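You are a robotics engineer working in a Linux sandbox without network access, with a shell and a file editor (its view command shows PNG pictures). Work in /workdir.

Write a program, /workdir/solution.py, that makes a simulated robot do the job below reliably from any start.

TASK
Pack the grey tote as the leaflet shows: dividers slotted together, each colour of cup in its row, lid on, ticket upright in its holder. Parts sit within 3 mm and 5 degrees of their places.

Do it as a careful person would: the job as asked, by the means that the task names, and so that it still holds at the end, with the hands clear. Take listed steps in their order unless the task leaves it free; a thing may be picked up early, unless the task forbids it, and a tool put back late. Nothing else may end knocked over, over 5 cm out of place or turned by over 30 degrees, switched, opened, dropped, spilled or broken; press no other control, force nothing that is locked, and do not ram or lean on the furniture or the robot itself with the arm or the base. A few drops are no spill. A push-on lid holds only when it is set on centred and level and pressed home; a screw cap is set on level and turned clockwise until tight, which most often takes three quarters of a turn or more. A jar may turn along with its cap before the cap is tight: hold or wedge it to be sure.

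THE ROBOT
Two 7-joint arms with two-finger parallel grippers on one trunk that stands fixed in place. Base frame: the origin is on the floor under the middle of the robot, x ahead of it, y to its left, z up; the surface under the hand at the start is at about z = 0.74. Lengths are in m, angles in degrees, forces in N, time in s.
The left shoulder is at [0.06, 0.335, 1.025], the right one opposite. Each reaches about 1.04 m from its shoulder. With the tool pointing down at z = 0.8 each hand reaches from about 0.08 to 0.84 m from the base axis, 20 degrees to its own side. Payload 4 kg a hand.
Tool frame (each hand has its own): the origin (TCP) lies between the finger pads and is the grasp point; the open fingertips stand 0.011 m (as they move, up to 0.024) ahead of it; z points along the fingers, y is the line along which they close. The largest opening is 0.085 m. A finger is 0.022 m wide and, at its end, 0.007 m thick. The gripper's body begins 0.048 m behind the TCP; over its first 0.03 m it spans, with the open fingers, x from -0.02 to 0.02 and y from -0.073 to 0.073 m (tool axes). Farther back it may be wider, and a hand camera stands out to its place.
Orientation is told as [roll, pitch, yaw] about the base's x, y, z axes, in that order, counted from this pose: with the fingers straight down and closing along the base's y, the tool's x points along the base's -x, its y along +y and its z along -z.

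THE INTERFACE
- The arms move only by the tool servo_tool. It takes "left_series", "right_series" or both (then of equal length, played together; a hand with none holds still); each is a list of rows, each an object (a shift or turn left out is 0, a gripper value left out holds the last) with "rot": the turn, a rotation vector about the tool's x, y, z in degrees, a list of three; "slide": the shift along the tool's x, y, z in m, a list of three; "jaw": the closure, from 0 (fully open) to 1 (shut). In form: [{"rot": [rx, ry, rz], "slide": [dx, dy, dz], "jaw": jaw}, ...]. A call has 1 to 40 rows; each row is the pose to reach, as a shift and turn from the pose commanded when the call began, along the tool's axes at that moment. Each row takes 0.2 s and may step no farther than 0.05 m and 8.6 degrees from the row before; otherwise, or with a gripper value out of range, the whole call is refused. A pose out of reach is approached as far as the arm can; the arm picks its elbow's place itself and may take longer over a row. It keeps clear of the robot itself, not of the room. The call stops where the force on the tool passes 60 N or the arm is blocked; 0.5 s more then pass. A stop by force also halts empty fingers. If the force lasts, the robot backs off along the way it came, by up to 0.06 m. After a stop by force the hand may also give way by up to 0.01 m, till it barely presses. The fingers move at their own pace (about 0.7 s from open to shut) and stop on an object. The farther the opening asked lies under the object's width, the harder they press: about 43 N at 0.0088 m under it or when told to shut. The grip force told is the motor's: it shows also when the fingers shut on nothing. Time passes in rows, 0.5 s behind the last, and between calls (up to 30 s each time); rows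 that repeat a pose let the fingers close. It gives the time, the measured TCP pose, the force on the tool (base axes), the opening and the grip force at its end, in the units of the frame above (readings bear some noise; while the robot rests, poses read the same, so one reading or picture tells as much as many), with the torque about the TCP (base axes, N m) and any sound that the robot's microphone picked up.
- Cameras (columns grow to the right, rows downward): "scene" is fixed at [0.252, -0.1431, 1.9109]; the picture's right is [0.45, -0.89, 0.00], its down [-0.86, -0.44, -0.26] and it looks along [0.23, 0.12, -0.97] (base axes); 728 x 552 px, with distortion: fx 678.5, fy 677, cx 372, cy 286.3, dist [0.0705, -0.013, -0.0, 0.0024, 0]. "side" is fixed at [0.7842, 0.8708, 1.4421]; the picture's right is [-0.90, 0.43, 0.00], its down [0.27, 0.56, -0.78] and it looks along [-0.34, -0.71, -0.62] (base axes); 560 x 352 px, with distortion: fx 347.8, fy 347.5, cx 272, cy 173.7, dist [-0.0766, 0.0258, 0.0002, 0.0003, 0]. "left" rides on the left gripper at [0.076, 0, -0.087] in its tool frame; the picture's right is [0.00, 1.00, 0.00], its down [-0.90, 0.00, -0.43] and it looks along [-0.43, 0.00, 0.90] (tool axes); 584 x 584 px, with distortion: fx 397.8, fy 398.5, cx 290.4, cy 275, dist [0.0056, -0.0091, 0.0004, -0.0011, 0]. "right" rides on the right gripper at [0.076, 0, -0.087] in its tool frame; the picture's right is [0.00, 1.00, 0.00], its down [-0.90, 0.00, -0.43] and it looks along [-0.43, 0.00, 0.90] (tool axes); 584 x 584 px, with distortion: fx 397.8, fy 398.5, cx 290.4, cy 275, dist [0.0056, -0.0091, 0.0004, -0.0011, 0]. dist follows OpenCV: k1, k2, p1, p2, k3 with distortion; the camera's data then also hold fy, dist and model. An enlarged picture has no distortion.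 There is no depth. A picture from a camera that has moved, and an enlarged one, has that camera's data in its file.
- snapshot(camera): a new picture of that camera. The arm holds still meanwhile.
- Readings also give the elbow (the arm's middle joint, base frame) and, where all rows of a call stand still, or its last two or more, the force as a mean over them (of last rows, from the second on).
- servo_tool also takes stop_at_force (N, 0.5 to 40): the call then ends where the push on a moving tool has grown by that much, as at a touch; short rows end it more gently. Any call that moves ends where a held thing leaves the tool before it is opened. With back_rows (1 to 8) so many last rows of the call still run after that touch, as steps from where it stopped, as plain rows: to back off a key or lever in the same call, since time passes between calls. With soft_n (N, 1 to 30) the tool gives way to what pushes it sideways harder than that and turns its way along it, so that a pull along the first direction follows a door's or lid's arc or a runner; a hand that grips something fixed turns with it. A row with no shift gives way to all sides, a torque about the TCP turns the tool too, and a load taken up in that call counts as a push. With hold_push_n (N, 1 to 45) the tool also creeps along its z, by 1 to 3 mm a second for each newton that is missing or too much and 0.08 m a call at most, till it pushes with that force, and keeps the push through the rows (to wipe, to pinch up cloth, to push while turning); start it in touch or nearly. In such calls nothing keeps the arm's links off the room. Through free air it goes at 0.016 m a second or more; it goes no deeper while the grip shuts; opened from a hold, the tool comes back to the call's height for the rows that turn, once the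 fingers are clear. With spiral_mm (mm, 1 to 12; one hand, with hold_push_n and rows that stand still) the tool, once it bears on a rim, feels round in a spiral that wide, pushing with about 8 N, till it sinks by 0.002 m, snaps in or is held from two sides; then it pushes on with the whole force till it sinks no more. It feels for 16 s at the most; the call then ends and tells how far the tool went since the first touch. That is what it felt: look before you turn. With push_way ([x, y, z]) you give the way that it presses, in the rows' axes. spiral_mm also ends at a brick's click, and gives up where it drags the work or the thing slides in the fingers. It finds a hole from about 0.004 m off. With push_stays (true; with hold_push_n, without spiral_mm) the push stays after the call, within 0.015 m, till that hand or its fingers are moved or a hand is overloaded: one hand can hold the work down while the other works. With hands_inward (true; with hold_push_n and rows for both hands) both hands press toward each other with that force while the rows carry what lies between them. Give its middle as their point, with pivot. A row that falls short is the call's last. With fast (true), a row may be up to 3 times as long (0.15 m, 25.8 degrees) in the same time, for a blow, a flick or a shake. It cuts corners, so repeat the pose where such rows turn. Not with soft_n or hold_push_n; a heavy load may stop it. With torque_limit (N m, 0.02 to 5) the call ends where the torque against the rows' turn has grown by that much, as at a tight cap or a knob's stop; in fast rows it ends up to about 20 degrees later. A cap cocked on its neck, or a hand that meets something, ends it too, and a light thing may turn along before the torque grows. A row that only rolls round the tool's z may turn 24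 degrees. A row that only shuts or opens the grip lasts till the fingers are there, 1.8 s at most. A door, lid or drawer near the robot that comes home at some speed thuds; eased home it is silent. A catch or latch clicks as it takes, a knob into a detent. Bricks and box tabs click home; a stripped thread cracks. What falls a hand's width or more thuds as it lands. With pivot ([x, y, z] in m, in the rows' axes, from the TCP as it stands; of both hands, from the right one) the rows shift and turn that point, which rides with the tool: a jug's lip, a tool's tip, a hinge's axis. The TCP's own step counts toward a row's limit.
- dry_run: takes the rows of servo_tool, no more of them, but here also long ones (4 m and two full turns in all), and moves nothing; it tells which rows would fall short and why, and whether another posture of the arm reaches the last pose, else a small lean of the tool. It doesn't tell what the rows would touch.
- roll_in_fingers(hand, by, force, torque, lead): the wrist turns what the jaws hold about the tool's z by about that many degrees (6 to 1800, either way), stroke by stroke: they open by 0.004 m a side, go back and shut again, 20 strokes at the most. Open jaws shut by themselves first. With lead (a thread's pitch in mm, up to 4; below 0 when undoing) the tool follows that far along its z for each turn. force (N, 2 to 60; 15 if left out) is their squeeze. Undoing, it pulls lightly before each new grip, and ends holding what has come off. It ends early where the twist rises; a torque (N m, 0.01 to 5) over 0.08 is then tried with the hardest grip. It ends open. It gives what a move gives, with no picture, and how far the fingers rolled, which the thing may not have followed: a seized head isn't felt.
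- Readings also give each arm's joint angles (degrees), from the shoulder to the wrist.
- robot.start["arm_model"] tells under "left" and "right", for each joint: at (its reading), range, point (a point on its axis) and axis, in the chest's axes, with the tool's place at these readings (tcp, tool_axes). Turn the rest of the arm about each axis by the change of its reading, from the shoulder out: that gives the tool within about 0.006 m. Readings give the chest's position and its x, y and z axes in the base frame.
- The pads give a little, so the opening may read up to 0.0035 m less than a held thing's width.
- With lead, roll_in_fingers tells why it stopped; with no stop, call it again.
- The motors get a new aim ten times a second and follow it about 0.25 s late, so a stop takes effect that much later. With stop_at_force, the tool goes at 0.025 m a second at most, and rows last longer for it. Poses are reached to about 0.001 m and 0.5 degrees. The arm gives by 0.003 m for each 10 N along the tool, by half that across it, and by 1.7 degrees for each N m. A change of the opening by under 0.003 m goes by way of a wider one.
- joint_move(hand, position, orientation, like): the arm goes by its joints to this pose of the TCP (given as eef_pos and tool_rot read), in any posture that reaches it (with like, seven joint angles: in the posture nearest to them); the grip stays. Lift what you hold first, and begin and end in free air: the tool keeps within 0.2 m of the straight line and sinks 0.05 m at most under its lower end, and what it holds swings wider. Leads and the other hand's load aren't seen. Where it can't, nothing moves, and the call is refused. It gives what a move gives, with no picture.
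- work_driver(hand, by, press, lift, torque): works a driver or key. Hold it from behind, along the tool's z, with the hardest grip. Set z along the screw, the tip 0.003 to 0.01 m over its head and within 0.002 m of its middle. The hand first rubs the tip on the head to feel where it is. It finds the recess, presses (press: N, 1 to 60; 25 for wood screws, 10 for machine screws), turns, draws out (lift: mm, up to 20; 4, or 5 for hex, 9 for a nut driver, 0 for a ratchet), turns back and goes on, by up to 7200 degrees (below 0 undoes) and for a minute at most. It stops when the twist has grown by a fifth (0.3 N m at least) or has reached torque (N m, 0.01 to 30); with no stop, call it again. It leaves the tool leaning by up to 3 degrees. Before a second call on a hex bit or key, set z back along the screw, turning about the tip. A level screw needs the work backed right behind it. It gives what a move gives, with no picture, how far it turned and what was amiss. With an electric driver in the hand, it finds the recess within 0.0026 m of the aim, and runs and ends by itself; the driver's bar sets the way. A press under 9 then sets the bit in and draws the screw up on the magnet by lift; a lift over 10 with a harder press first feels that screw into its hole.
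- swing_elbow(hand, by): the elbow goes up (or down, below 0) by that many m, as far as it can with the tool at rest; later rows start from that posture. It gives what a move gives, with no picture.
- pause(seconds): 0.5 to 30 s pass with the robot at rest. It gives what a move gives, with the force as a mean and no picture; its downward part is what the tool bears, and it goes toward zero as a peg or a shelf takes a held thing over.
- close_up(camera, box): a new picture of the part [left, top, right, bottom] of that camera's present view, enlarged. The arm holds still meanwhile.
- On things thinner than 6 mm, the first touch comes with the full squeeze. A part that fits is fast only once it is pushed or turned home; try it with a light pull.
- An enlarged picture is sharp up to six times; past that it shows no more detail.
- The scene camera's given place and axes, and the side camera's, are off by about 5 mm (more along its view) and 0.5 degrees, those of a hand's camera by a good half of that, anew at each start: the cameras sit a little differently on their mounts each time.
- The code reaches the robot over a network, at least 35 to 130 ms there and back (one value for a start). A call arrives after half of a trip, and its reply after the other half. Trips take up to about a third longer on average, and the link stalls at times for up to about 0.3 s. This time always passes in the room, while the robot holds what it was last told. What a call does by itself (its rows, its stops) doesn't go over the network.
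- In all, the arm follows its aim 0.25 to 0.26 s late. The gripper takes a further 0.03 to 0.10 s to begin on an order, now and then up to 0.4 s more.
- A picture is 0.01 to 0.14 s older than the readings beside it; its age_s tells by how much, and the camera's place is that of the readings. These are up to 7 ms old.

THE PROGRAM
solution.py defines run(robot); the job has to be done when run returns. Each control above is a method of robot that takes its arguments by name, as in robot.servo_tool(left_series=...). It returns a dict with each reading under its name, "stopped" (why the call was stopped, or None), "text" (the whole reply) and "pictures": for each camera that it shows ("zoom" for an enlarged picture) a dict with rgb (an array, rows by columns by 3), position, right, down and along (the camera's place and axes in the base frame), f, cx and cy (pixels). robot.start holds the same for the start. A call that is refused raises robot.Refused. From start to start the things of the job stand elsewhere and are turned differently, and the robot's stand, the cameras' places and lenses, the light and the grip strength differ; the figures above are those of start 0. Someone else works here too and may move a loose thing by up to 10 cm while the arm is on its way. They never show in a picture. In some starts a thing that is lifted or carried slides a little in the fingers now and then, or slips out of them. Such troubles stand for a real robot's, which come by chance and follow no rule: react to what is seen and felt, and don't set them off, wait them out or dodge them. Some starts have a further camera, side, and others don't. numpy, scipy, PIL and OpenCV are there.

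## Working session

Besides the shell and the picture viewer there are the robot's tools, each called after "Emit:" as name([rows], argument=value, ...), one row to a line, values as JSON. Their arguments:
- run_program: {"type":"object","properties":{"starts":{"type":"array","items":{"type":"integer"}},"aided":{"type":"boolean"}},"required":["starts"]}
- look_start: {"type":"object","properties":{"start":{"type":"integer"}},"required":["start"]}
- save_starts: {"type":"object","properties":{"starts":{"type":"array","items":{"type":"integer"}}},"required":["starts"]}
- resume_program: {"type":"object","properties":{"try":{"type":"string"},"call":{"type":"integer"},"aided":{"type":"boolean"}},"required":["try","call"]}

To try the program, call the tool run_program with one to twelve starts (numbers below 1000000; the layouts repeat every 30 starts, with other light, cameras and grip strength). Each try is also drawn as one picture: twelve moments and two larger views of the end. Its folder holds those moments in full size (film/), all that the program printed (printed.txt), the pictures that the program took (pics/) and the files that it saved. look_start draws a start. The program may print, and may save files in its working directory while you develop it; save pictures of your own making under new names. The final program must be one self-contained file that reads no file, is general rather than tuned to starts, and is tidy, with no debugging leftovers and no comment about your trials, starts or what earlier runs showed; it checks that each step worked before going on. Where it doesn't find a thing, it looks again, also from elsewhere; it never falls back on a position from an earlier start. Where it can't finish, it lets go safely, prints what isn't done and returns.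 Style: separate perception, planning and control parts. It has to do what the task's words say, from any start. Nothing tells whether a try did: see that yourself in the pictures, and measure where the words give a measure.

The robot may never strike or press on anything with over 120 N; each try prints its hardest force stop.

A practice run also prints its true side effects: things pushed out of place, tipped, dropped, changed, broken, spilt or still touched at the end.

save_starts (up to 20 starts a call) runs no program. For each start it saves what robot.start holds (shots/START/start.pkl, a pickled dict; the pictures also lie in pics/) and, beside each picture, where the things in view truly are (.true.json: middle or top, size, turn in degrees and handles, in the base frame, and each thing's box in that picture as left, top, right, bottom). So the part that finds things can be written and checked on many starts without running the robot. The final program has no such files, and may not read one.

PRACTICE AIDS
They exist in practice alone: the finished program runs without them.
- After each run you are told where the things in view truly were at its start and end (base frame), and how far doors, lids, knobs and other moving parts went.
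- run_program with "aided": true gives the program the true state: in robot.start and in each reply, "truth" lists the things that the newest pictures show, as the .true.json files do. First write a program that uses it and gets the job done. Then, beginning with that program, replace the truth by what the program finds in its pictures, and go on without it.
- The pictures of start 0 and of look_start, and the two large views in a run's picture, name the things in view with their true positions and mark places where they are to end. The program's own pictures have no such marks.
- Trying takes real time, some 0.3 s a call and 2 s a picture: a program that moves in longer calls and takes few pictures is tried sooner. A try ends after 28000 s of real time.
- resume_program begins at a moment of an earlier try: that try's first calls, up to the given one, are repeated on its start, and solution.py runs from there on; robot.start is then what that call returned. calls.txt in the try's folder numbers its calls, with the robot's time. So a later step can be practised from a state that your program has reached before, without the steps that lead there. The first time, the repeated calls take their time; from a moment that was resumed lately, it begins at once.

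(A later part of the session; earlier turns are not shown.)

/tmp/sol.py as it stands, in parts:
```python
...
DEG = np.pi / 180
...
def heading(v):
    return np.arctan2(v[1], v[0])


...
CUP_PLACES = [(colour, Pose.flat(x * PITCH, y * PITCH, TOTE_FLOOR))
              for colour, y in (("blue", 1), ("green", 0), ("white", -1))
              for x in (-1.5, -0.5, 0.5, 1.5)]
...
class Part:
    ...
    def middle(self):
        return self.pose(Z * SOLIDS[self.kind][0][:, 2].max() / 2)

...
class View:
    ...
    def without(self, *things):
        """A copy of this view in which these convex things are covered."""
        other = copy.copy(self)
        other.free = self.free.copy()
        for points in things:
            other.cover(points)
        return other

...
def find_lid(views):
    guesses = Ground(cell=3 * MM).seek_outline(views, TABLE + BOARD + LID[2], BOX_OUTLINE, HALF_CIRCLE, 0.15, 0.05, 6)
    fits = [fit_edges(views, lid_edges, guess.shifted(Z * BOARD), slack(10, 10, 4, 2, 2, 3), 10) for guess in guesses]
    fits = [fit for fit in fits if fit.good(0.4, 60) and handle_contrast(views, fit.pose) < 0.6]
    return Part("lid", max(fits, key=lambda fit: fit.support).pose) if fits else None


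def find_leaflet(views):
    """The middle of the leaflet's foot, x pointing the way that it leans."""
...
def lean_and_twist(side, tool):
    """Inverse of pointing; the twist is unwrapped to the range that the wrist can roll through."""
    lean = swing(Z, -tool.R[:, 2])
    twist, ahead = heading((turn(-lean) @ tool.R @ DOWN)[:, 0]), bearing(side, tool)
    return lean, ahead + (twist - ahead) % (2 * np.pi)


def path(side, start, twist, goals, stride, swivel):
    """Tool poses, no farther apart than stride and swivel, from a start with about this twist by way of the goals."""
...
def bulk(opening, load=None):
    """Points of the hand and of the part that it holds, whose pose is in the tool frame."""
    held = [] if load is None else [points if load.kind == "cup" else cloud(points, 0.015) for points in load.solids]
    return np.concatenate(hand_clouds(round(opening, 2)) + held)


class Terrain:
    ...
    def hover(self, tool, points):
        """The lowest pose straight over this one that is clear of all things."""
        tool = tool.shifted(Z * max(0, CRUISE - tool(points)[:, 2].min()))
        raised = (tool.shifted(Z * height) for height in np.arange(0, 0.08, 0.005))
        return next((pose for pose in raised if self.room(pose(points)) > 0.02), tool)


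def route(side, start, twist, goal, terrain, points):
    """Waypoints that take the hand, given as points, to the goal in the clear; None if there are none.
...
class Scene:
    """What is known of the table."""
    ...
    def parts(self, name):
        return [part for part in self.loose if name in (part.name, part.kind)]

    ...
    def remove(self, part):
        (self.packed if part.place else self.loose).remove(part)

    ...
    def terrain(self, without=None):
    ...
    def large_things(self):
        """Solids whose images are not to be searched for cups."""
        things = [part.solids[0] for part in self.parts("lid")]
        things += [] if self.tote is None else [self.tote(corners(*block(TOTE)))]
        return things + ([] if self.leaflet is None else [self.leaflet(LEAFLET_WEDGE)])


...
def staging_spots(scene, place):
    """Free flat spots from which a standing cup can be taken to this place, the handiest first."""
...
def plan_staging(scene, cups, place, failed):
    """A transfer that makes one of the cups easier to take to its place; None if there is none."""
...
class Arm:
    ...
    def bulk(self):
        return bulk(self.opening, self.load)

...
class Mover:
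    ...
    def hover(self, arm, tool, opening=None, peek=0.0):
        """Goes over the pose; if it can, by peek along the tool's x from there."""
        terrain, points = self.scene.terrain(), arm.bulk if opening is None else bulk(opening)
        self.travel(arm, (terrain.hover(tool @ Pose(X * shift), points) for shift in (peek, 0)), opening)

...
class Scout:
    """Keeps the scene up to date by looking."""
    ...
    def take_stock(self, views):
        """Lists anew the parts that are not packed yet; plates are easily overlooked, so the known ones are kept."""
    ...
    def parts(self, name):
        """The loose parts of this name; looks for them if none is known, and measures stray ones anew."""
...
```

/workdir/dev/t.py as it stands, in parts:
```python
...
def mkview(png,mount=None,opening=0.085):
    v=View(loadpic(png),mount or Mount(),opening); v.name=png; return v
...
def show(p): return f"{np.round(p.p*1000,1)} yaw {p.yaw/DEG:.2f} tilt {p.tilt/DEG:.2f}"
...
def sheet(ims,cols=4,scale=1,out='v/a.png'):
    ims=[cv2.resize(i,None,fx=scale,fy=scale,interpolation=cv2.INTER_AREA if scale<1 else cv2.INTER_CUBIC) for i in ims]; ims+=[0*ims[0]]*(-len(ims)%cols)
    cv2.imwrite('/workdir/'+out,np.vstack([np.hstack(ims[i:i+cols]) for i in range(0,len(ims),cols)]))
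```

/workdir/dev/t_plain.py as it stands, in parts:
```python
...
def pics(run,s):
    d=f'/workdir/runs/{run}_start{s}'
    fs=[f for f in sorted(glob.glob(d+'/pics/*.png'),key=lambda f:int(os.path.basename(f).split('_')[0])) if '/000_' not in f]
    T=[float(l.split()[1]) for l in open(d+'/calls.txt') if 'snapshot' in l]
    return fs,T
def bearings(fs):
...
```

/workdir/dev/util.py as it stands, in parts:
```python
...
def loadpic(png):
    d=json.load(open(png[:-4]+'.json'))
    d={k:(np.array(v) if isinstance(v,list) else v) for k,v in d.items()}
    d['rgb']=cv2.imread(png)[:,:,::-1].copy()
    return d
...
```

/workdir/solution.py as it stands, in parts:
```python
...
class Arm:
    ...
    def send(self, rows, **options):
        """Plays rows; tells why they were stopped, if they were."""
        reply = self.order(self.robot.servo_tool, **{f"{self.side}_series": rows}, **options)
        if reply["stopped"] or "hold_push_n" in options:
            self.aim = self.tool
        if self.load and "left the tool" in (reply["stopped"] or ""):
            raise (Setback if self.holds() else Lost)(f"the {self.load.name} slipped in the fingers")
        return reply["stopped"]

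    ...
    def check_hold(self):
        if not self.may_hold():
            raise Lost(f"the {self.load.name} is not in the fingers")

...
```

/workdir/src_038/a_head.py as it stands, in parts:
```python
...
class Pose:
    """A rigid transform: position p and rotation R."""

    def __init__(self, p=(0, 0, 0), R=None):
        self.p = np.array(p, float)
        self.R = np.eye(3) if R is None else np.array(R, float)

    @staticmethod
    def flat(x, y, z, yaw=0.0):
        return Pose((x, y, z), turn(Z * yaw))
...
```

View /workdir/v/a.png

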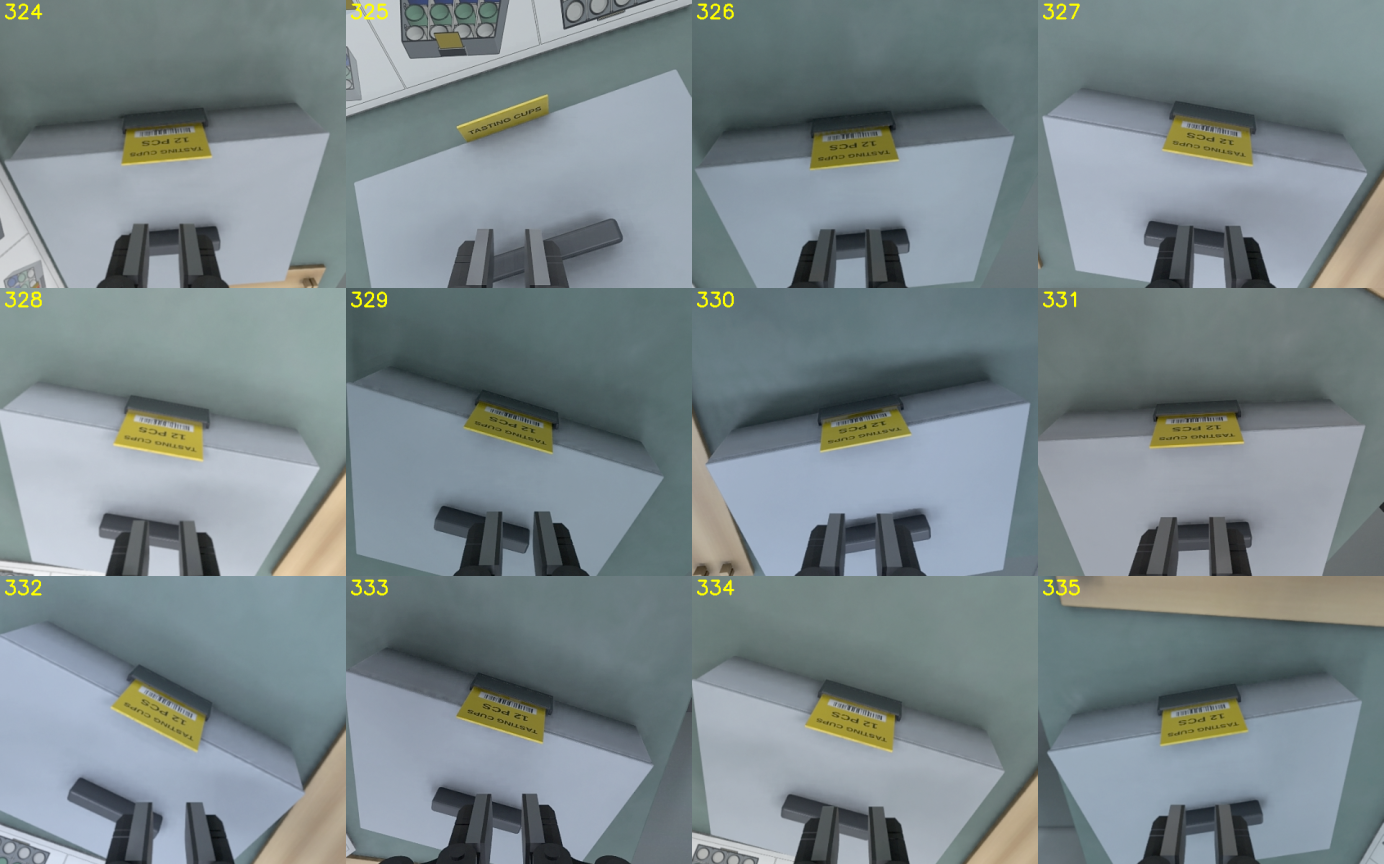

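```bash
cd /workdir; sed -n 1,214p src/e_plan.py; grep -n "def find_flats" -A32 src/c_find.py
```

```text
# ================================================================= planning
# -------------------------------------------------------------------- reach

SHOULDERS = {"left": np.array([0.06, 0.335, 1.025]), "right": np.array([0.06, -0.335, 1.025])}
UPPER_ARM, FOREARM, WRIST = 0.421, 0.3143, 0.3095
CRUISE = TABLE + 0.09


def opposite(side):
    return "right" if side == "left" else "left"


def wrist(tool):
    return tool.p - WRIST * tool.R[:, 2]


def strain(side, tool, give=0.0):
    """How awkward a tool pose is for an arm with its elbow up: 0 is easy, inf is out of reach."""
    arm = wrist(tool) - SHOULDERS[side]
    length = norm(arm)
    if not 0.258 - 0.01 * give < length < 0.732 + 0.002 * give:
        return np.inf
    way = arm / length
    along = (UPPER_ARM ** 2 - FOREARM ** 2 + length ** 2) / (2 * length)
    forearm = unit(arm - way * along - unit(Z - way[2] * way) * np.sqrt(UPPER_ARM ** 2 - along ** 2))
    x, y, z = forearm @ tool.R
    bend, roll = np.arccos(np.clip(z, -1, 1)) / DEG, abs(np.arctan2(y, x)) / DEG
    square = unit(tool.R @ (y, -x, 0)) @ unit(np.array([-way[1], way[0], 0]))
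    if not 18 - 10 * give < bend < 110 + 5 * give or roll > 145 + 25 * give or square < 0.35 - 0.3 * give:
        return np.inf
    return (max(0, length - 0.70) * 30 + max(0, 0.30 - length) * 15 + max(0, roll - 90) / 70
            + max(0, bend - 100) / 20 + max(0, 35 - bend) / 30 + max(0, 0.8 - square))


def bearing(side, tool):
    """Heading from the shoulder to the wrist."""
    return heading(wrist(tool) - SHOULDERS[side])


def pointing(twist, lean=(0, 0, 0)):
    """Tool axes: pointing down, twisted about the vertical, then leant."""
    return turn(lean) @ turn(Z * twist) @ DOWN


def lean_and_twist(side, tool):
    """Inverse of pointing; the twist is unwrapped to the range that the wrist can roll through."""
    lean = swing(Z, -tool.R[:, 2])
    twist, ahead = heading((turn(-lean) @ tool.R @ DOWN)[:, 0]), bearing(side, tool)
    return lean, ahead + (twist - ahead) % (2 * np.pi)


def path(side, start, twist, goals, stride, swivel):
    """Tool poses, no farther apart than stride and swivel, from a start with about this twist by way of the goals."""
    lean, start_twist = lean_and_twist(side, start)
    here = np.array([*start.p, *lean, twist + wrap(start_twist - twist)])
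    for goal in goals:
        lean, twist = lean_and_twist(side, goal)
        leg = np.array([*goal.p, *lean, twist]) - here
        count = max(1, int(np.ceil(max(norm(leg[:3]) / stride, (norm(leg[3:6]) + abs(leg[6])) / swivel))))
        for _ in range(count):
            here = here + leg / count
            yield Pose(here[:3], pointing(here[6], here[3:6]))


PARKS = {"left": Pose((0.28, 0.58, 1.0), pointing(225 * DEG)), "right": Pose((0.36, -0.38, 0.98), pointing(170 * DEG))}

# ---------------------------------------------------------------- clearance


def cloud(points, spacing):
    """Points along all lines between the corners of a convex thing."""
    lines = [np.linspace(a, b, int(norm(b - a) / spacing) + 2) for a, b in itertools.combinations(points, 2)]
    lines = np.concatenate(lines)
    return lines[np.unique(np.round(lines / spacing), axis=0, return_index=True)[1]]


@functools.lru_cache(maxsize=None)
def hand_clouds(opening):
    """Points of the fingers and of the rest of the hand."""
    parts = hand_parts(opening)
    return [np.concatenate([np.concatenate([part, cloud(part, spacing)]) for part in group])
            for group, spacing in ((parts[:4], 4 * MM), (parts[4:], 10 * MM))]


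def bulk(opening, load=None):
    """Points of the hand and of the part that it holds, whose pose is in the tool frame."""
    held = [] if load is None else [points if load.kind == "cup" else cloud(points, 0.015) for points in load.solids]
    return np.concatenate(hand_clouds(round(opening, 2)) + held)


class Terrain:
    """The height of what stands on the table, with margins of several widths.

    Room to the right of the last cup is not counted on, so the wrist stays left of border.
    """

    CELL, LOW, SHAPE = 2 * MM, np.array([0.1, -0.9]), (560, 900)
    MARGINS = (1, 2, 4, 8, 14)

    def __init__(self, solids, leaflet, cloth, border):
        height = np.zeros(self.SHAPE, np.float32)
        for points in sorted(solids, key=lambda points: points[:, 2].max()):
            outline = cv2.convexHull(self.cells(points)[:, ::-1].astype(np.int32))
            cv2.fillConvexPoly(height, outline, float(points[:, 2].max()))
        if len(cloth):
            cells = tuple(self.cells(cloth).T)
            height[cells] = np.maximum(height[cells], TABLE + 0.045)
        if leaflet is not None:
            places = self.LOW + np.moveaxis(np.indices(self.SHAPE), 0, -1) * self.CELL
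            local = (places - leaflet.p[:2]) @ leaflet.R[:2, :2]
            under = (local[..., 0] > -0.005) & (local[..., 0] < 0.2) & (np.abs(local[..., 1]) < LEAFLET[1] / 2 + 0.01)
            slope = TABLE + np.minimum((local[..., 0] + 0.012) / LEAFLET[0], 1.05) * LEAFLET[2]
            height = np.maximum(height, (slope * under).astype(np.float32))
        self.widened = [cv2.dilate(height, disc(margin, 1)) for margin in self.MARGINS]
        self.border = border

    def cells(self, points):
        return np.clip(np.round((points[:, :2] - self.LOW) / self.CELL).astype(int), 0, np.array(self.SHAPE) - 1)

    def room(self, points, floor=CRUISE - 0.01):
        """The widest margin that these points keep from all things; 0 if they touch one or the floor."""
        if points[:, 2].min() < floor:
            return 0.0
        cells, room = tuple(self.cells(points).T), 0.0
        for margin, height in zip(self.MARGINS, self.widened):
            if (points[:, 2] - height[cells]).min() < margin * self.CELL * 0.6:
                break
            room = margin * self.CELL
        return room

    def overlap(self, points):
        """How deep these points lie within things, as a mean."""
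        return np.maximum(self.widened[0][tuple(self.cells(points).T)] - points[:, 2], 0).mean()

    def strain(self, side, tool, give=0.0):
        """An arm's strain, raised where its hand comes near the parked one."""
        apart = min(norm((point - PARKS[opposite(side)].p)[:2]) for point in (tool.p, wrist(tool)))
        if wrist(tool)[1] < self.border - 0.02 * give or apart < 0.28 - 0.03 * give:
            return np.inf
        return strain(side, tool, give) + 3 * max(0, 0.45 - apart)

    def crowding(self, tool, opening):
        """A cost for a hand that has little room down among the things; inf for none."""
        fingers, body = hand_clouds(opening)
        rooms = self.room(tool(fingers), TABLE + 4 * MM), self.room(tool(body), TABLE + BOARD + 0.01)
        return 2 * MM / rooms[0] + 4 * MM / rooms[1] if min(rooms) else np.inf

    def hover(self, tool, points):
        """The lowest pose straight over this one that is clear of all things."""
        tool = tool.shifted(Z * max(0, CRUISE - tool(points)[:, 2].min()))
        raised = (tool.shifted(Z * height) for height in np.arange(0, 0.08, 0.005))
        return next((pose for pose in raised if self.room(pose(points)) > 0.02), tool)


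def route(side, start, twist, goal, terrain, points):
    """Waypoints that take the hand, given as points, to the goal in the clear; None if there are none.

    An arm that begins in a pose which would not be planned gets a short stretch to come out of it.
    """
    least = max(2 * MM, min(16 * MM, terrain.room(start(points)), terrain.room(goal(points))))
    stretch = 0.15 if terrain.strain(side, start, 0.5) == np.inf else 0.0

    def passable(way):
        return all((norm(step.p - start.p) < stretch or terrain.strain(side, step, 1) < np.inf)
                   and terrain.room(step(points)) >= least for step in path(side, start, twist, way, 0.02, 8 * DEG))

    def raised(pose, height, back=0.0):
        return pose.shifted(Z * max(0, height - pose.p[2]) - level(bearing(side, pose)) * back)

    ways = [[goal]]
    for back in (0, 0.04, 0.12):
        ways += [[raised(start, height, back), raised(goal, height, back), goal] for height in (0.89, 0.94, 1.0)]
    midway = pointing((twist + lean_and_twist(side, goal)[1]) / 2)
    for ahead in ((bearing(side, start) + bearing(side, goal)) / 2, 0):
        middle = SHOULDERS[side] + level(ahead) * 0.48
        ways += [[raised(start, 0.9, back), Pose((*middle[:2], height), midway), raised(goal, 0.9, back), goal]
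                 for back in (0, 0.03) for height in (0.93, 1.05)]
    return next(filter(passable, ways), None)


# --------------------------------------------------------------- viewpoints

SIGHT = CAMERA.R @ unit(np.array([0, -0.22, 1]))


def viewpoints(side, now, target, distance, terrain, points, slant=(0, 0, 0), twists=None):
    """Tool poses, the best first, from which the camera has the target in the free part of its picture.

    slant is the wished level offset of the camera per unit of height over the
    target; twists are the wished twists (the present one if left out).
    """
    wished, back = unit(Z + slant), unit((SHOULDERS[side] - target) * (1, 1, 0))
    present = lean_and_twist(side, now)[1]
    across = np.cross(Z, back)
    ways = [unit(wished + back * b + across * a) for b in (0, 0.2, 0.45, 0.8, 1.3, -0.25) for a in (0, -0.3, 0.3, 0.7)]
    options = []
    for way, roll in itertools.product(ways, np.arange(45, 316, 22.5) * DEG):
        angle = heading(-back) + roll
        axes = pointing(angle, swing(pointing(angle) @ SIGHT, -way))
        tool = Pose(target + way * distance - axes @ CAMERA.p, axes)
        turning = 0.2 * abs(angle - present) if twists is None else min(abs(wrap(angle - np.array(twists))))
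        options.append((4 * angle_between(way, wished) + turning + terrain.strain(side, tool), tool))
    options.sort(key=lambda option: option[0])
    return (tool for cost, tool in options if cost < np.inf and terrain.room(tool(points)) >= 16 * MM)


# ---------------------------------------------------------------- the scene

TOTE_WALLS = [corners(np.where(out > 0, TOTE / 2 - TOTE_WALL, -TOTE / 2) * (1, 1, 0),
                      np.where(out < 0, TOTE_WALL - TOTE / 2, TOTE * (0.5, 0.5, 1))) for out in (X, -X, Y, -Y)]
LEAFLET_WEDGE = np.array([(x, y, z) for x, z in ((0, 0), (1, 1), (1.2, 0)) for y in (-0.5, 0.5)]) * LEAFLET

458:def find_flats(views, things):
459-    """Spots, among these points of things on the table, that lie wholly on a board or wholly off it."""
460-    ground = Ground(cell=5 * MM)
461-    wood, seen = (ground.field(views, TABLE + BOARD / 2, feature) for feature in (woodiness, lambda rgb: 1))
462-    among = np.zeros(ground.shape, np.uint8)
463-    cells = np.round((things[:, :2] - ground.origin) / ground.cell).astype(np.int32)
464-    cv2.fillConvexPoly(among, cv2.convexHull(cells[:, ::-1].copy()), 1)
465-    flats = []
466-    for height, even in ((TABLE + BOARD, wood > 0.7), (TABLE, wood < 0.2)):
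467-        inside = cv2.erode(among * even * (seen > 0), disc(0.035, ground.cell)) > 0
468-        flats += [np.append(place, height) for place in ground.places[::6, ::6][inside[::6, ::6]]]
469-    return flats
470-
471-
472-# ------------------------------------------------------- measuring close by
473-
474-MODELS = {"long divider": strip_edges(LONG), "short divider": strip_edges(SHORT),
475-          "lid": lid_edges, "ticket": ticket_edges}
476-
477-
478-def remeasure_cup(cup, views):
479-    if cup.upright:
480-        levels = (TABLE + TOTE_FLOOR,) if cup.place else (TABLE, TABLE + BOARD)
481-        colour, pose, score = standing_cup(views, cup.pose.p, 0.012, levels)
482-        pose = Pose.flat(*pose.p, cup.pose.yaw)
483-    else:
484-        turned = [Pose(cup.middle, turn(Z * angle * DEG)) @ Pose(-cup.middle) @ cup.pose for angle in (0, -12, 12)]
485-        colour, pose, score = fallen_cup(views, turned, 0.012, (4, 12))
486-    return pose if colour == cup.colour and score > (SURE if cup.upright else SURE / 2) else None
487-
488-
489-def remeasure_divider(divider, views):
490-    """The first view has to show the divider whole, since only its ends tell where its middle is."""
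```

```bash
cd /workdir/dev; cat > t_317.py <<'EOF'
from t_plain import *
import types
fs,T=pics('038','317')
ms,tote,side=bearings(fs)
vs=[mkview(f,ms[side(f)]) for f in fs[:8]]
sc=Scene(tote,loose=[find_lid(vs)]); sc.leaflet=find_leaflet([v.without(*sc.large_things()) for v in vs])
S=Scout(types.SimpleNamespace(scene=sc)); S.take_stock(vs)
for p in sc.loose: print(p.name,show(p.pose))
cup=[p for p in sc.loose if p.name=='green cup' and not p.upright][0]
sc.loose=[p for p in sc.loose if p is cup or p.name in('white cup','lid','ticket')]
print('flats x',np.min(sc.flats,0),np.max(sc.flats,0))
for colour,place in CUP_PLACES[7:8]:
    goal=sc.tote@place
    print(np.array(staging_spots(sc,goal))*1000)
    t=plan_staging(sc,[cup],goal,[])
    print(t.side,t.cost,show(t.taken),show(t.put),show(t.taken@t.grip.tool),show(t.put@t.grip.tool))
    sc.remove(cup); ter=sc.terrain(); pts=bulk(.044,t.load)
    a=ter.hover(t.taken@t.grip.tool,pts); b=ter.hover(t.put@t.grip.tool,pts)
    tw=lean_and_twist(t.side,a)[1]
    way=route(t.side,a,tw,b,ter,pts)
    for p in path(t.side,a,tw,way,.035,7*DEG): print(show(p))
EOF
python3 t_317.py
```

```text
lid [664.6 469.6 746. ] yaw 66.08 tilt 0.08
long divider [492.4 406.5 746.8] yaw -89.31 tilt 0.07
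short divider [465.9 406.2 747. ] yaw 90.61 tilt 0.07
long divider [518.8 406.8 746.7] yaw -89.27 tilt 0.07
short divider [438.9 442.8 746.8] yaw -89.27 tilt 0.02
ticket [416.  295.8 746.9] yaw 90.94 tilt 1.89
blue cup [ 431.6 -473.4  740. ] yaw 0.00 tilt 0.00
green cup [ 845.9 -277.   739.9] yaw -0.00 tilt 0.00
green cup [ 379.  -227.4  763.6] yaw 179.99 tilt 86.62
blue cup [ 825.  -417.8  740. ] yaw -0.00 tilt 0.00
white cup [ 613.7 -237.9  747.9] yaw -0.00 tilt 0.00
white cup [ 587.9 -447.2  740. ] yaw 0.00 tilt 0.00
green cup [ 598.5 -333.9  747.9] yaw -0.00 tilt 0.00
white cup [ 664.6 -496.3  740. ] yaw -0.00 tilt 0.00
blue cup [ 438.2 -383.5  747.9] yaw 0.00 tilt 0.00
blue cup [ 506.2 -404.4  747.9] yaw -0.00 tilt 0.00
white cup [ 410.4 -307.7  747.9] yaw 0.00 tilt 0.00
green cup [ 514.5 -322.4  747.9] yaw 0.00 tilt 0.00
flats x [ 0.45 -0.38  0.74] [0.81 0.43 0.75]
[[ 570.   10.  740.]
 [ 540.   70.  740.]
 [ 600.   70.  740.]
 [ 450.  130.  740.]
 [ 570.  130.  740.]
 [ 450.  190.  740.]
 [ 690.  190.  740.]
 [ 630.  220.  740.]
 [ 450. -230.  748.]
 [ 510. -230.  748.]]
right 1.4066480776590462 [ 379.  -227.4  763.6] yaw 179.99 tilt 86.62 [ 510.  -253.   768.3] yaw 90.00 tilt 87.00 [ 355.  -227.3  779.1] yaw -0.26 tilt 156.62 [ 510.  -228.9  783.7] yaw -90.00 tilt 157.00
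[ 363.6 -227.4  866.6] yaw -5.37 tilt 157.87
[ 372.2 -227.5  866.6] yaw -10.44 tilt 159.05
[ 380.9 -227.6  866.6] yaw -15.45 tilt 160.13
[ 389.5 -227.7  866.6] yaw -20.44 tilt 161.09
[ 398.1 -227.7  866.6] yaw -25.40 tilt 161.92
[ 406.7 -227.8  866.6] yaw -30.35 tilt 162.60
[ 415.3 -227.9  866.6] yaw -35.29 tilt 163.11
[ 423.9 -228.   866.6] yaw -40.22 tilt 163.44
[ 432.5 -228.1  866.6] yaw -45.15 tilt 163.57
[ 441.1 -228.2  866.6] yaw -50.08 tilt 163.50
[ 449.7 -228.3  866.6] yaw -55.01 tilt 163.23
[ 458.3 -228.3  866.6] yaw -59.94 tilt 162.77
[ 467.  -228.4  866.6] yaw -64.89 tilt 162.14
[ 475.6 -228.5  866.6] yaw -69.85 tilt 161.35
[ 484.2 -228.6  866.6] yaw -74.83 tilt 160.43
[ 492.8 -228.7  866.6] yaw -79.84 tilt 159.38
[ 501.4 -228.8  866.6] yaw -84.89 tilt 158.23
[ 510.  -228.9  866.6] yaw -90.00 tilt 157.00
```

```bash
cd /workdir; for d in runs/0{1[6-9],2,3}*; do if grep -q "slipped\|not in the fingers" $d/printed.txt 2>/dev/null; then echo "$(basename $d): $(grep 'slipped\|not in the fingers' $d/printed.txt | sed 's/.*: the //; s/ slipped in the fingers//; s/ is not in the fingers/(gone)/' | tr '\n' ',') => $(tail -1 $d/printed.txt | cut -c1-50) $(grep -c 'class _Slip\|_slip' $d/solution.py)"; fi; done; ls runs | wc -l; cat dev/x_slips.py | head -40
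```

```text
016_start120: green cup(gone), => The tote is packed. 0
016_start121: blue cup(gone), => Not done: a blue cup, a blue cup, a green cup, a g 0
016_start126: lid slipped out of the fingers, => The tote is packed. 0
016_start127: ticket(gone), => Not done: the ticket 0
016_start128: blue cup(gone),green cup(gone), => The tote is packed. 0
018_start127: long divider, => Not done: a long divider, a short divider, a short 0
021_start161: lid, => The tote is packed. 0
023_start126: long divider, => Not done: a short divider, the ticket 0
024_start126: long divider, => Not done: the ticket 0
025_start126: long divider, => Not done: a long divider, a short divider, a short 0
026_start0: short divider, => The tote is packed. 0
026_start4: short divider, => The tote is packed. 0
027_start200: long divider, => The tote is packed. 0
027_start201: short divider, => Not done: the ticket 0
027_start206: long divider(gone),short divider, => The tote is packed. 0
028_start207: short divider, => The tote is packed. 0
031_start210: long divider(gone),long divider(gone), => Not done: a short divider, a short divider, a shor 0
031_start226: long divider(gone),ticket, => The tote is packed. 0
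031_start229: short divider,lid, => The tote is packed. 0
034_start304: ticket(gone), => The tote is packed. 0
034_start305: lid, => The tote is packed. 0
038_start315: lid, => The tote is packed. 0
038_start316: long divider,short divider,short divider, => The tote is packed. 0
038_start317: green cup, => Not done: a green cup, a white cup, a white cup, a 0
039_start332: blue cup, => The tote is packed. 0
163

# ---- development only: plates only, each dropped once
_steps, _take, _dropped = Packer.steps, Packer.take, set()
Packer.steps = lambda s: [(n, f) for n, f in _steps(s) if 'cup' not in n and 'lid' not in n]
def _take2(s, t, place=None):
    arm = _take(s, t, place)
    if id(place) not in _dropped:
        _dropped.add(id(place)); rng = np.random.default_rng([int(arm.robot.start['left_eef_pos'][0] * 1e4), len(_dropped)])
        mode = rng.choice(['straight', 'aside', 'tilted'], p=[.2, .45, .35]); log('INJECT', mode)
        tool = arm.aim
        if mode != 'straight': tool = tool.shifted(np.append(rng.normal(0, 0.006, 2), 0))
        if mode == 'tilted': tool = tool @ Pose(R=turn(X * rng.choice([-1, 1]) * rng.uniform(3, 10) * DEG + Z * rng.normal(0, 1.5) * DEG))
        try: s.mover.hover(arm, tool)
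        except Setback: pass
        arm.set_fingers(0.02); raise Lost('injected')
    return arm
Packer.take = _take2
```

```bash
cd /workdir; cat runs/038_start316/printed.txt; cat runs/038_start315/printed.txt; awk '{t=$2; if (t-p>9) print $0, t-p; p=t}' runs/038_start316/calls.txt; tail -1 runs/038_start316/calls.txt
```

```text
a long divider: the long divider slipped in the fingers
a long divider: the long divider is not in its place
a short divider: the short divider slipped in the fingers
a short divider: the short divider slipped in the fingers
a blue cup: no arm can bring a blue cup to its place
a blue cup: no arm can bring a blue cup to its place
The tote is packed.
a blue cup: the blue cup is no longer where it was
a green cup: the fingers met something on their way to the green cup
the lid: the lid slipped in the fingers
The tote is packed.
54 111.4 s swing_elbow 15.7
93 193.1 s servo_tool 13.4
278 501.3 s servo_tool 12.1
527 887.1 s servo_tool 16.2
656 1089.8 s servo_tool 16.3
1005 1604.7 s servo_tool
```

View /workdir/runs/038_start316/film.png

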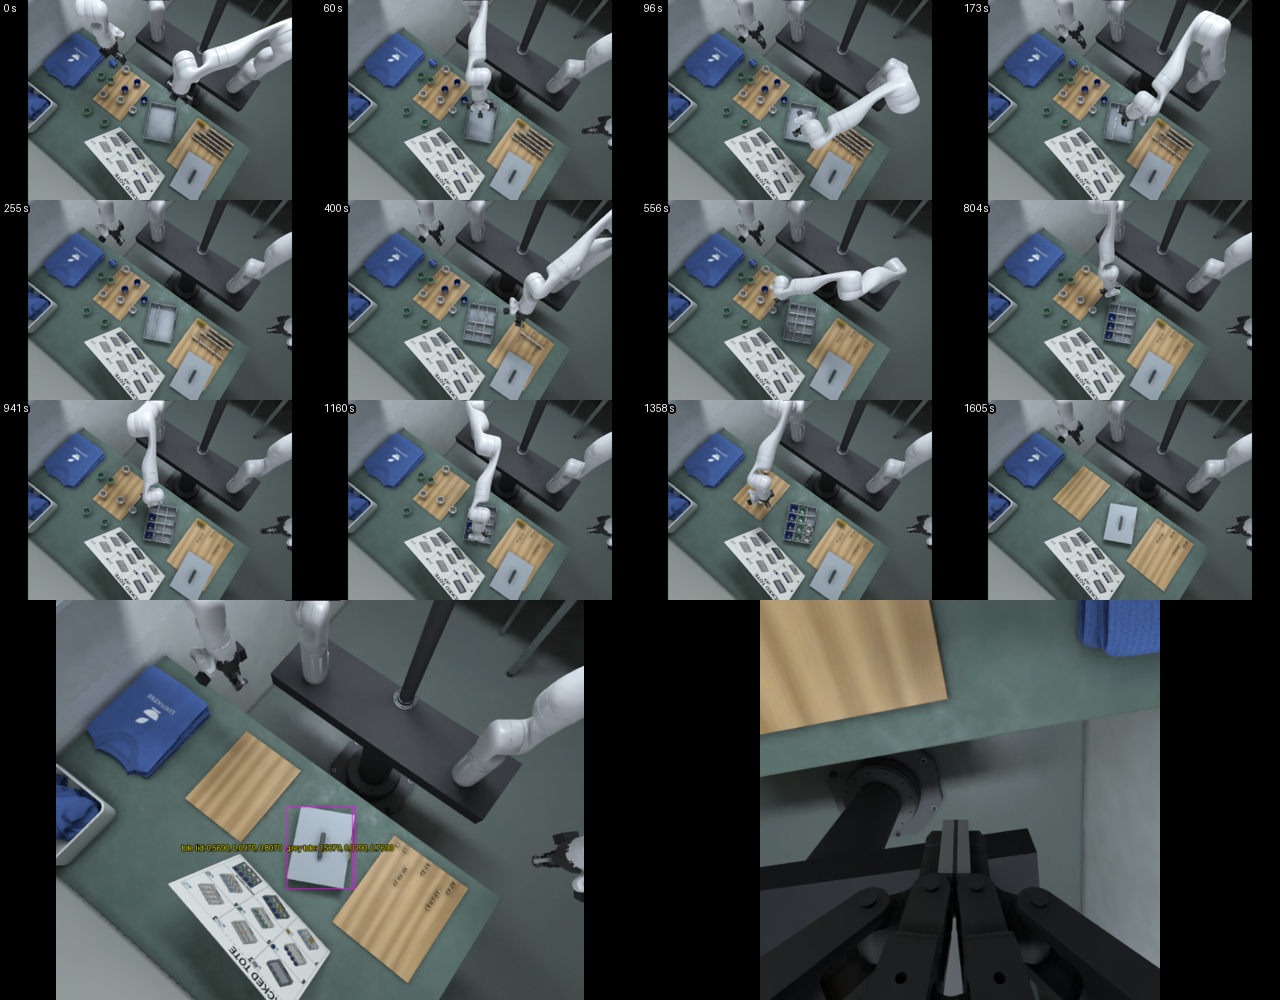

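```bash
cd /workdir/dev; cat > t_316.py <<'EOF'
from t_plain import *
fs,T=pics('038','316')
ims=[]
for k,(f,t) in enumerate(zip(fs,T)):
    if 680<t<1140:
        p=loadpic(f); print(k,os.path.basename(f),t,np.round(np.array(p['position'])*1000),np.round(p['along'],2))
        if p['position'][2]<1.08:
            im=cv2.imread(f); im=np.clip(255*(im/255.)**.7,0,255).astype(np.uint8); cv2.putText(im,f'{k} {t}',(5,35),0,1.3,(0,255,255),2); ims.append(im)
sheet(ims[:24],6,0.42)
EOF
python3 t_316.py
```

```text
73 451_right.png 685.7 [598. 116. 943.] [-0.16 -0.52 -0.84]
74 456_right.png 693.4 [597. 113. 930.] [-0.16 -0.52 -0.84]
75 459_right.png 699.9 [ 434. -434.  987.] [-0.11  0.18 -0.98]
76 461_right.png 702.0 [ 443. -520.  937.] [-0.05  0.43 -0.9 ]
77 479_right.png 728.3 [451. -81. 979.] [-0.21  0.04 -0.98]
78 481_right.png 730.8 [524. -39. 933.] [-0.38 -0.21 -0.9 ]
79 498_right.png 756.0 [540. -79. 978.] [ 0.02 -0.21 -0.98]
80 502_right.png 762.2 [ 578. -133.  937.] [-0.24  0.34 -0.91]
81 518_right.png 786.9 [449. -80. 979.] [-0.04 -0.21 -0.98]
82 520_right.png 789.0 [487. -26. 934.] [-0.25 -0.36 -0.9 ]
83 544_right.png 819.1 [540. -79. 980.] [-0.16  0.14 -0.98]
84 546_right.png 821.1 [ 577. -138.  936.] [-0.24  0.35 -0.91]
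85 561_left.png 846.5 [ 650.  532. 1180.] [ 0.14 -0.44 -0.89]
86 563_left.png 849.3 [ 366.  652. 1180.] [ 0.13 -0.43 -0.89]
87 565_left.png 851.4 [ 317.  464. 1181.] [ 0.12 -0.43 -0.9 ]
88 567_left.png 854.7 [ 446.  235. 1178.] [ 0.12 -0.42 -0.9 ]
89 570_right.png 860.7 [ 367. -287. 1183.] [ 0.07 -0.24 -0.97]
90 572_right.png 863.6 [ 690. -306. 1180.] [ 0.06 -0.25 -0.97]
91 574_right.png 867.2 [ 687.   15. 1181.] [ 0.06 -0.26 -0.96]
92 576_right.png 870.9 [ 366.   31. 1179.] [ 0.06 -0.31 -0.95]
93 578_right.png 887.1 [446. -79. 982.] [-0.21  0.04 -0.98]
94 580_right.png 890.9 [507.   2. 902.] [-0.43 -0.6  -0.68]
95 601_right.png 918.5 [ 480. -259.  988.] [-0.13 -0.18 -0.98]
96 603_right.png 921.4 [ 484. -159.  902.] [-0.   -0.75 -0.66]
97 627_right.png 951.5 [448. -78. 978.] [-0.04 -0.21 -0.98]
98 629_right.png 953.7 [490. -26. 936.] [-0.25 -0.34 -0.91]
99 645_right.png 977.1 [ 542. -259.  989.] [-0.05 -0.21 -0.98]
100 648_right.png 983.6 [ 549. -371.  911.] [-0.    0.68 -0.74]
101 668_right.png 1008.9 [ 452. -200.  988.] [-0.19  0.09 -0.98]
102 670_right.png 1011.6 [ 570. -267.  866.] [-0.8   0.45 -0.39]
103 693_left.png 1049.3 [ 669.  261. 1190.] [ 0.1   0.12 -0.99]
104 695_left.png 1052.0 [ 389.  387. 1188.] [ 0.09  0.13 -0.99]
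105 697_left.png 1054.9 [ 340.  197. 1190.] [ 0.04  0.21 -0.98]
106 699_left.png 1058.3 [ 472.  -35. 1188.] [ 0.08  0.43 -0.9 ]
107 703_right.png 1065.6 [ 411. -414. 1209.] [-0.02  0.03 -1.  ]
108 705_right.png 1068.3 [ 725. -432. 1208.] [-0.02  0.01 -1.  ]
109 707_right.png 1070.6 [ 712. -255. 1188.] [ 0.02  0.32 -0.95]
110 709_right.png 1073.5 [ 387. -236. 1184.] [ 0.03  0.35 -0.94]
111 713_left.png 1096.0 [572. 232. 940.] [-0.    0.43 -0.9 ]
112 725_left.png 1115.2 [586.  38. 953.] [-0.38 -0.2  -0.9 ]
113 734_left.png 1125.9 [587.  37. 941.] [-0.38 -0.2  -0.9 ]
114 738_right.png 1135.3 [ 823. -167.  958.] [-0.15 -0.07 -0.99]
```

View /workdir/v/a.png

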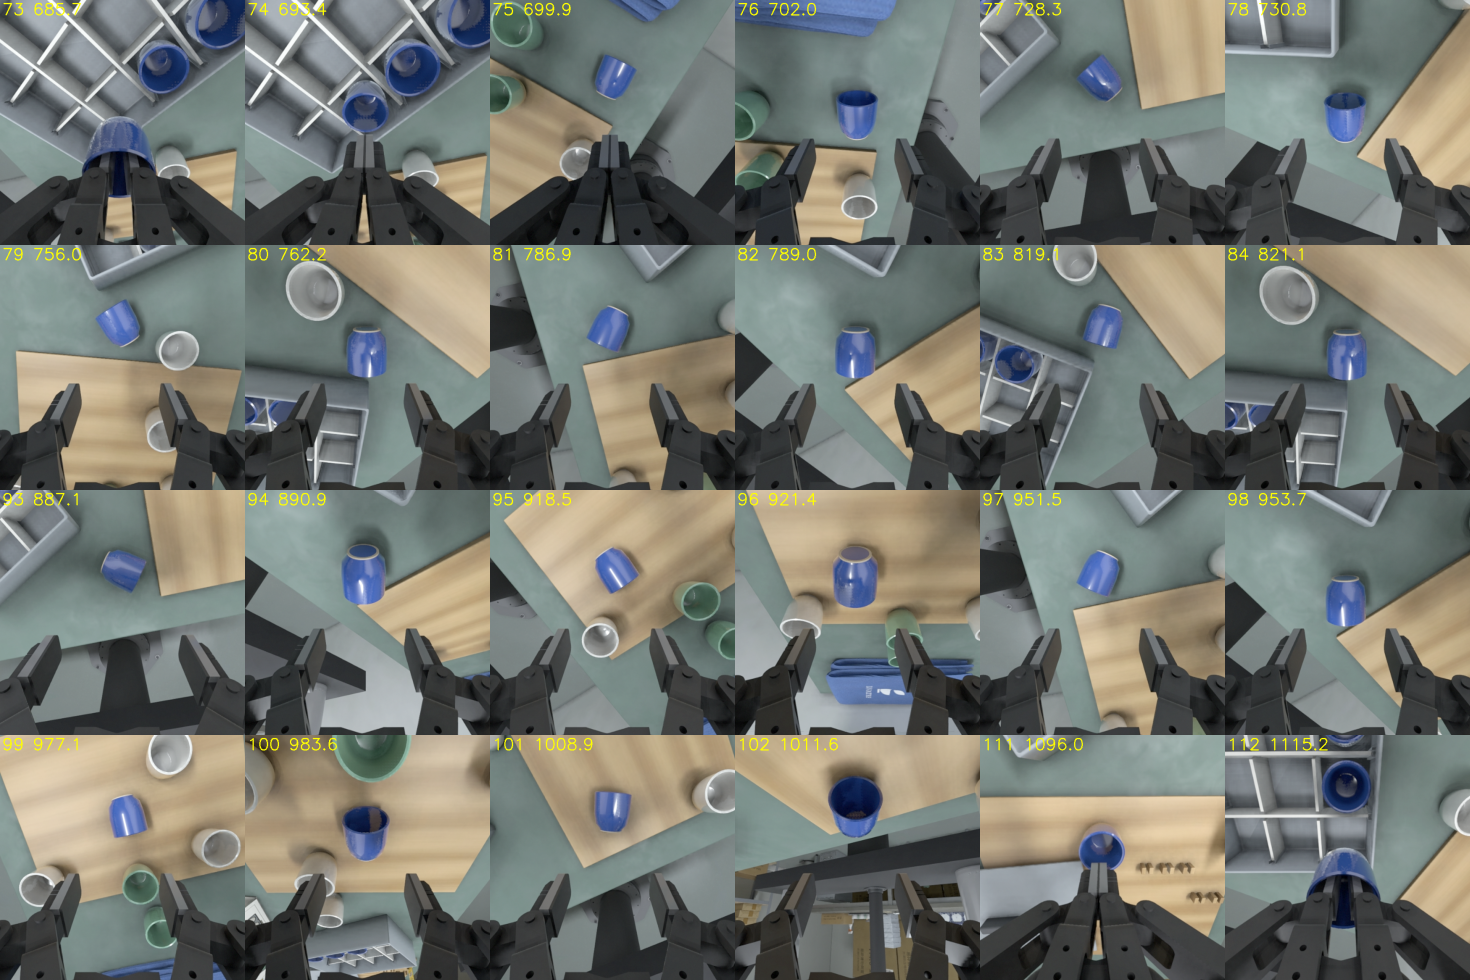

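```bash
cd /workdir/dev; ls -t | head -70 | tr '\n' ' '; nproc; free -g | head -2; grep -l "plan_staging" *.py; sed -n 1,242p ../src/a_head.py | sed -n 128,242p
```

```text
t_316.py t_317.py truth039.txt truth038.txt x_resume.py x_lean.py mkresume.py t_ho.py t_226.py t_rim3.py t_rim2.py t_rim.py t_tk.py endsheet.py t_acc.py t_plain.py endcheck.py truth034.txt solution_034.py t_cast2.py t_cast.py t_231.py lint.py x_catch.py t_end.py x_probe.py t_stray2.py t_ticket4.py x_debug.py t_ticket3.py t_ticket2.py t_ticket.py t_201.py t_203.py t_cal.py t_lid.py t_lean.py t_ghost2.py t_ghost.py L.sh ev.sh x_slips.py t_fetch.py t_stray.py t_seek.py t_scoop.py x_first.py ctx.sh x_drops.py calx.py resid2.py desc.py resid.py divbias.py drift.py sum.sh ed.py x_reach.py t.py note.md x_collect.py build.sh baseq.py m2.py m1.py cal0L.npy cal1.py meas.py base.py cal0.py 2
               total        used        free      shared  buff/cache   available
Mem:               3           0           3           0           0           3
solution_034.py
t_317.py

TABLE = 0.74
BOARD = 8 * MM
TOTE = np.array([235, 177, 58]) * MM
TOTE_WALL, TOTE_FLOOR, PITCH = 3 * MM, 4 * MM, 58 * MM
HOLDER_LOW, HOLDER_HIGH = np.array([-34, -95.5, 9]) * MM, np.array([34, -88.5, 35]) * MM
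LONG, SHORT, TICKET = np.array([(228, 3, 36), (170, 3, 36), (60, 1.5, 72)]) * MM
CHAMFER, TAPER = 2.85 * MM, 11 * MM
DIVIDERS = {"long divider": LONG, "short divider": SHORT}
PLATES = {**DIVIDERS, "ticket": TICKET}
LID, LID_PLUG = np.array([235, 177, 9]) * MM, 6 * MM
HANDLE = np.array([80, 14, 18]) * MM
CUP_HEIGHT, CUP_RADIUS, CUP_BORE = 46 * MM, 23 * MM, 20.5 * MM
CUP_PROFILE = np.array([(0, 14.5), (2, 14.5), (8, 20), (22, 22.4), (35, 22.9), (46, 23)]) * MM
LEAFLET = np.array([155, 410, 260]) * MM

# Where the parts belong, in the tote's frame.
DIVIDER_PLACES = ([("long divider", Pose.flat(0, y * PITCH, TOTE_FLOOR)) for y in (0.5, -0.5)]
                  + [("short divider", Pose.flat(x * PITCH, 0, TOTE_FLOOR, np.pi / 2)) for x in (0, -1, 1)])
CUP_PLACES = [(colour, Pose.flat(x * PITCH, y * PITCH, TOTE_FLOOR))
              for colour, y in (("blue", 1), ("green", 0), ("white", -1))
              for x in (-1.5, -0.5, 0.5, 1.5)]
COUNTS = {"long divider": 2, "short divider": 3, "ticket": 1}
LID_PLACE = Pose.flat(0, 0, TOTE[2] - LID_PLUG)
TICKET_PLACE = Pose((0, -90.4 * MM, 10 * MM))


def block(size, base=0.0):
    """Low and high corner of a box that stands centred at this height."""
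    return size * (-0.5, -0.5, 0) + Z * base, size * (0.5, 0.5, 1) + Z * base


def tapered(size):
    """Corners of a divider, whose ends draw in towards its top and bottom."""
    low, high = block(size)
    return np.concatenate([corners(low + inset, high - inset) for inset in (X * CHAMFER, Z * TAPER)])


CUP_POINTS = np.concatenate([circle(radius, height) for height, radius in CUP_PROFILE])
SOLIDS = {"long divider": [tapered(LONG)], "short divider": [tapered(SHORT)],
          "lid": [corners(*block(LID)), corners(*block(HANDLE, LID[2]))],
          "ticket": [corners(*block(TICKET))], "cup": [CUP_POINTS]}
# The pegs between which the plates stand on their board.
PEGS = {kind: [corners((side * near, -8, 0), (side * far, 8, 16)) * MM for side in (-1, 1)]
        for kind, near, far in (("long divider", 57, 68), ("short divider", 42, 68), ("ticket", 12, 22))}


@dataclass(eq=False)
class Part:
    """A thing to be packed.

    place is where it belongs in the tote, once it has been put there; stray
    marks a divider or ticket that has come down somewhere out of its stand.
    """
    kind: str
    pose: Pose
    colour: str = ""
    place: Pose = None
    stray: bool = False

    @property
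    def name(self):
        return f"{self.colour} {self.kind}".strip()

    @property
    def solids(self):
        return [self.pose(points) for points in SOLIDS[self.kind]]

    @property
    def relief(self):
        """Solids for a height map; a stray plate is cut up so that its slope shows."""
        if not self.stray:
            return self.solids
        low, piece = block(PLATES[self.kind])[0], PLATES[self.kind] / (4, 1, 6)
        return [self.pose(corners(low, low + piece) + piece * cell) for cell in np.ndindex(4, 1, 6)]

    @property
    def middle(self):
        return self.pose(Z * SOLIDS[self.kind][0][:, 2].max() / 2)

    @property
    def upright(self):
        return self.pose.tilt < 40 * DEG


# ============================================================ the hand's sizes

DOWN = np.diag([-1.0, 1.0, -1.0])
CAMERA = Pose((0.076, 0, -0.087), np.array([[0, 1, 0], [-0.9028, 0, -0.43], [-0.43, 0, 0.9028]]).T)


def fingertip(opening):
    """How far the fingertips stand ahead of the TCP at this opening."""
    return np.sqrt(0.0571 ** 2 - (opening / 2 - 0.0049) ** 2) - 0.0325


def hand_parts(opening):
    """The hand as convex pieces, each given by its corners in the tool frame."""
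    face, tip = opening / 2 / MM, fingertip(opening) / MM
    shut = 1 - opening / 0.085
    knee = (62 - 7 * shut ** 2, -87 + 23 * shut)
    outlines = [
        (11, [(face, tip), (face + 7, tip), (face + 7, tip - 37.5), (face, tip - 37.5)]),
        (7, [(face + 7, tip - 6), (face + 13.5, tip - 8), (face + 13.5, tip - 40), (face + 7, tip - 40)]),
        (14, [(face + 1, tip - 39), (face + 14, tip - 39), (face + 31, tip - 46), (face + 32, tip - 55),
              (face + 1, tip - 52)]),
        (19.5, [(face + 1, tip - 43), (face + 14, tip - 43), (22, -78), (6, -78)]),
        (14, [(face + 19, tip - 53), (face + 32, tip - 49), (knee[0] + 9, knee[1]), (knee[0], knee[1] - 8),
              (30, -85), (22, -72)])]
    parts = [np.array([(x, side * y, z) for x in (-half, half) for y, z in outline])
             for half, outline in outlines for side in (-1, 1)]
    parts += [corners((-30, -38, -100), (30, 38, -64)), corners((-45, -45, -135), (45, 45, -100)),
              corners((58, -20, -120), (101, 20, -81)), corners((-56, -25, -126), (-28, 25, -82)),
              corners((-47, -47, -200), (83, 47, -135))]
    return [part * MM for part in parts]
```

```bash
cd /workdir/dev; cat > mkscenes.py <<'EOF'
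from t_plain import *
import types
os.makedirs('scenes',exist_ok=True)
for s in map(int,sys.argv[1:]):
    run=sorted(glob.glob(f'/workdir/runs/*_start{s}'))[0].split('/')[-1][:3]
    fs,T=pics(run,s); ms,tote,side=bearings(fs)
    vs=[mkview(f,ms[side(f)]) for f in fs[:8]]
    sc=Scene(tote,loose=[find_lid(vs)]); sc.leaflet=find_leaflet([v.without(*sc.large_things()) for v in vs])
    Scout(types.SimpleNamespace(scene=sc)).take_stock(vs)
    pickle.dump(sc,open(f'scenes/{s}.pkl','wb'))
    cups=sc.parts('cup'); print(s,len(cups),'flats',len(sc.flats),'lying',[(c.colour[0],*np.round(c.middle[:2]*1000).astype(int).tolist(),round(heading(c.pose.R[:,2])/DEG)) for c in cups if not c.upright],flush=True)
EOF
(OMP_NUM_THREADS=1 python3 mkscenes.py $(seq 300 314) > /tmp/a.txt 2>&1 &  sleep 3; OMP_NUM_THREADS=1 python3 mkscenes.py $(seq 315 329) > /tmp/b.txt 2>&1; wait); cat /tmp/a.txt /tmp/b.txt; grep -n "ON_ITS_SIDE" ../src/*.py
```

```text
300 12 flats 162 lying [('b', 771, -309, 1)]
301 12 flats 172 lying [('w', 727, -528, -81), ('b', 823, -335, 1), ('w', 520, -528, -89), ('g', 492, -176, 88)]
302 13 flats 109 lying [('w', 534, -125, 91), ('b', 825, -308, 0), ('w', 953, -581, -90)]
303 13 flats 148 lying [('w', 515, -588, -83), ('w', 376, -456, 91)]
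304 12 flats 137 lying [('w', 455, -369, 179)]
305 12 flats 118 lying [('g', 455, -300, 177)]
306 12 flats 156 lying []
307 12 flats 139 lying [('b', 308, -230, 176)]
308 12 flats 113 lying [('b', 308, -300, 178)]
309 12 flats 140 lying [('g', 585, -5, 92)]
310 12 flats 120 lying [('w', 779, -402, 0)]
311 12 flats 195 lying [('b', 878, -412, 2)]
312 12 flats 179 lying [('w', 631, -25, 91)]
313 12 flats 123 lying [('w', 465, -350, -179), ('w', 887, -379, 6)]
314 12 flats 112 lying [('w', 874, -482, 4)]
315 13 flats 126 lying [('w', 690, -527, -90), ('w', 906, -625, -91)]
316 12 flats 124 lying [('b', 434, -435, -88)]
317 12 flats 171 lying [('g', 356, -227, 180)]
318 13 flats 106 lying [('b', 406, -359, -178), ('b', 405, -210, 177), ('b', 683, -486, -85), ('w', 953, -582, -90)]
319 12 flats 152 lying []
320 12 flats 171 lying [('g', 356, -211, 180), ('b', 687, -476, -92), ('b', 766, -312, 1)]
321 12 flats 159 lying []
322 12 flats 130 lying [('w', 357, -381, -175), ('b', 776, -378, 1)]
323 13 flats 163 lying [('w', 374, 663, -88)]
324 12 flats 129 lying []
325 12 flats 134 lying [('g', 825, -456, -2)]
326 12 flats 152 lying []
327 12 flats 148 lying []
328 12 flats 164 lying []
329 13 flats 211 lying [('b', 989, -513, 5)]
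../src/c_find.py:329:ON_ITS_SIDE = Pose((0, 0, 21.5 * MM), turn(Y * 87 * DEG)) @ Pose(-CUP_MIDDLE)
../src/c_find.py:418:    fallen = [UPSIDE_DOWN] + [Pose.flat(0, 0, 0, yaw * DEG) @ ON_ITS_SIDE for yaw in range(0, 360, 15)]
../src/e_plan.py:466:    lying = [Pose.flat(*spot, yaw) @ ON_ITS_SIDE for spot in spots for yaw in signed(30, 90, 125)]
```

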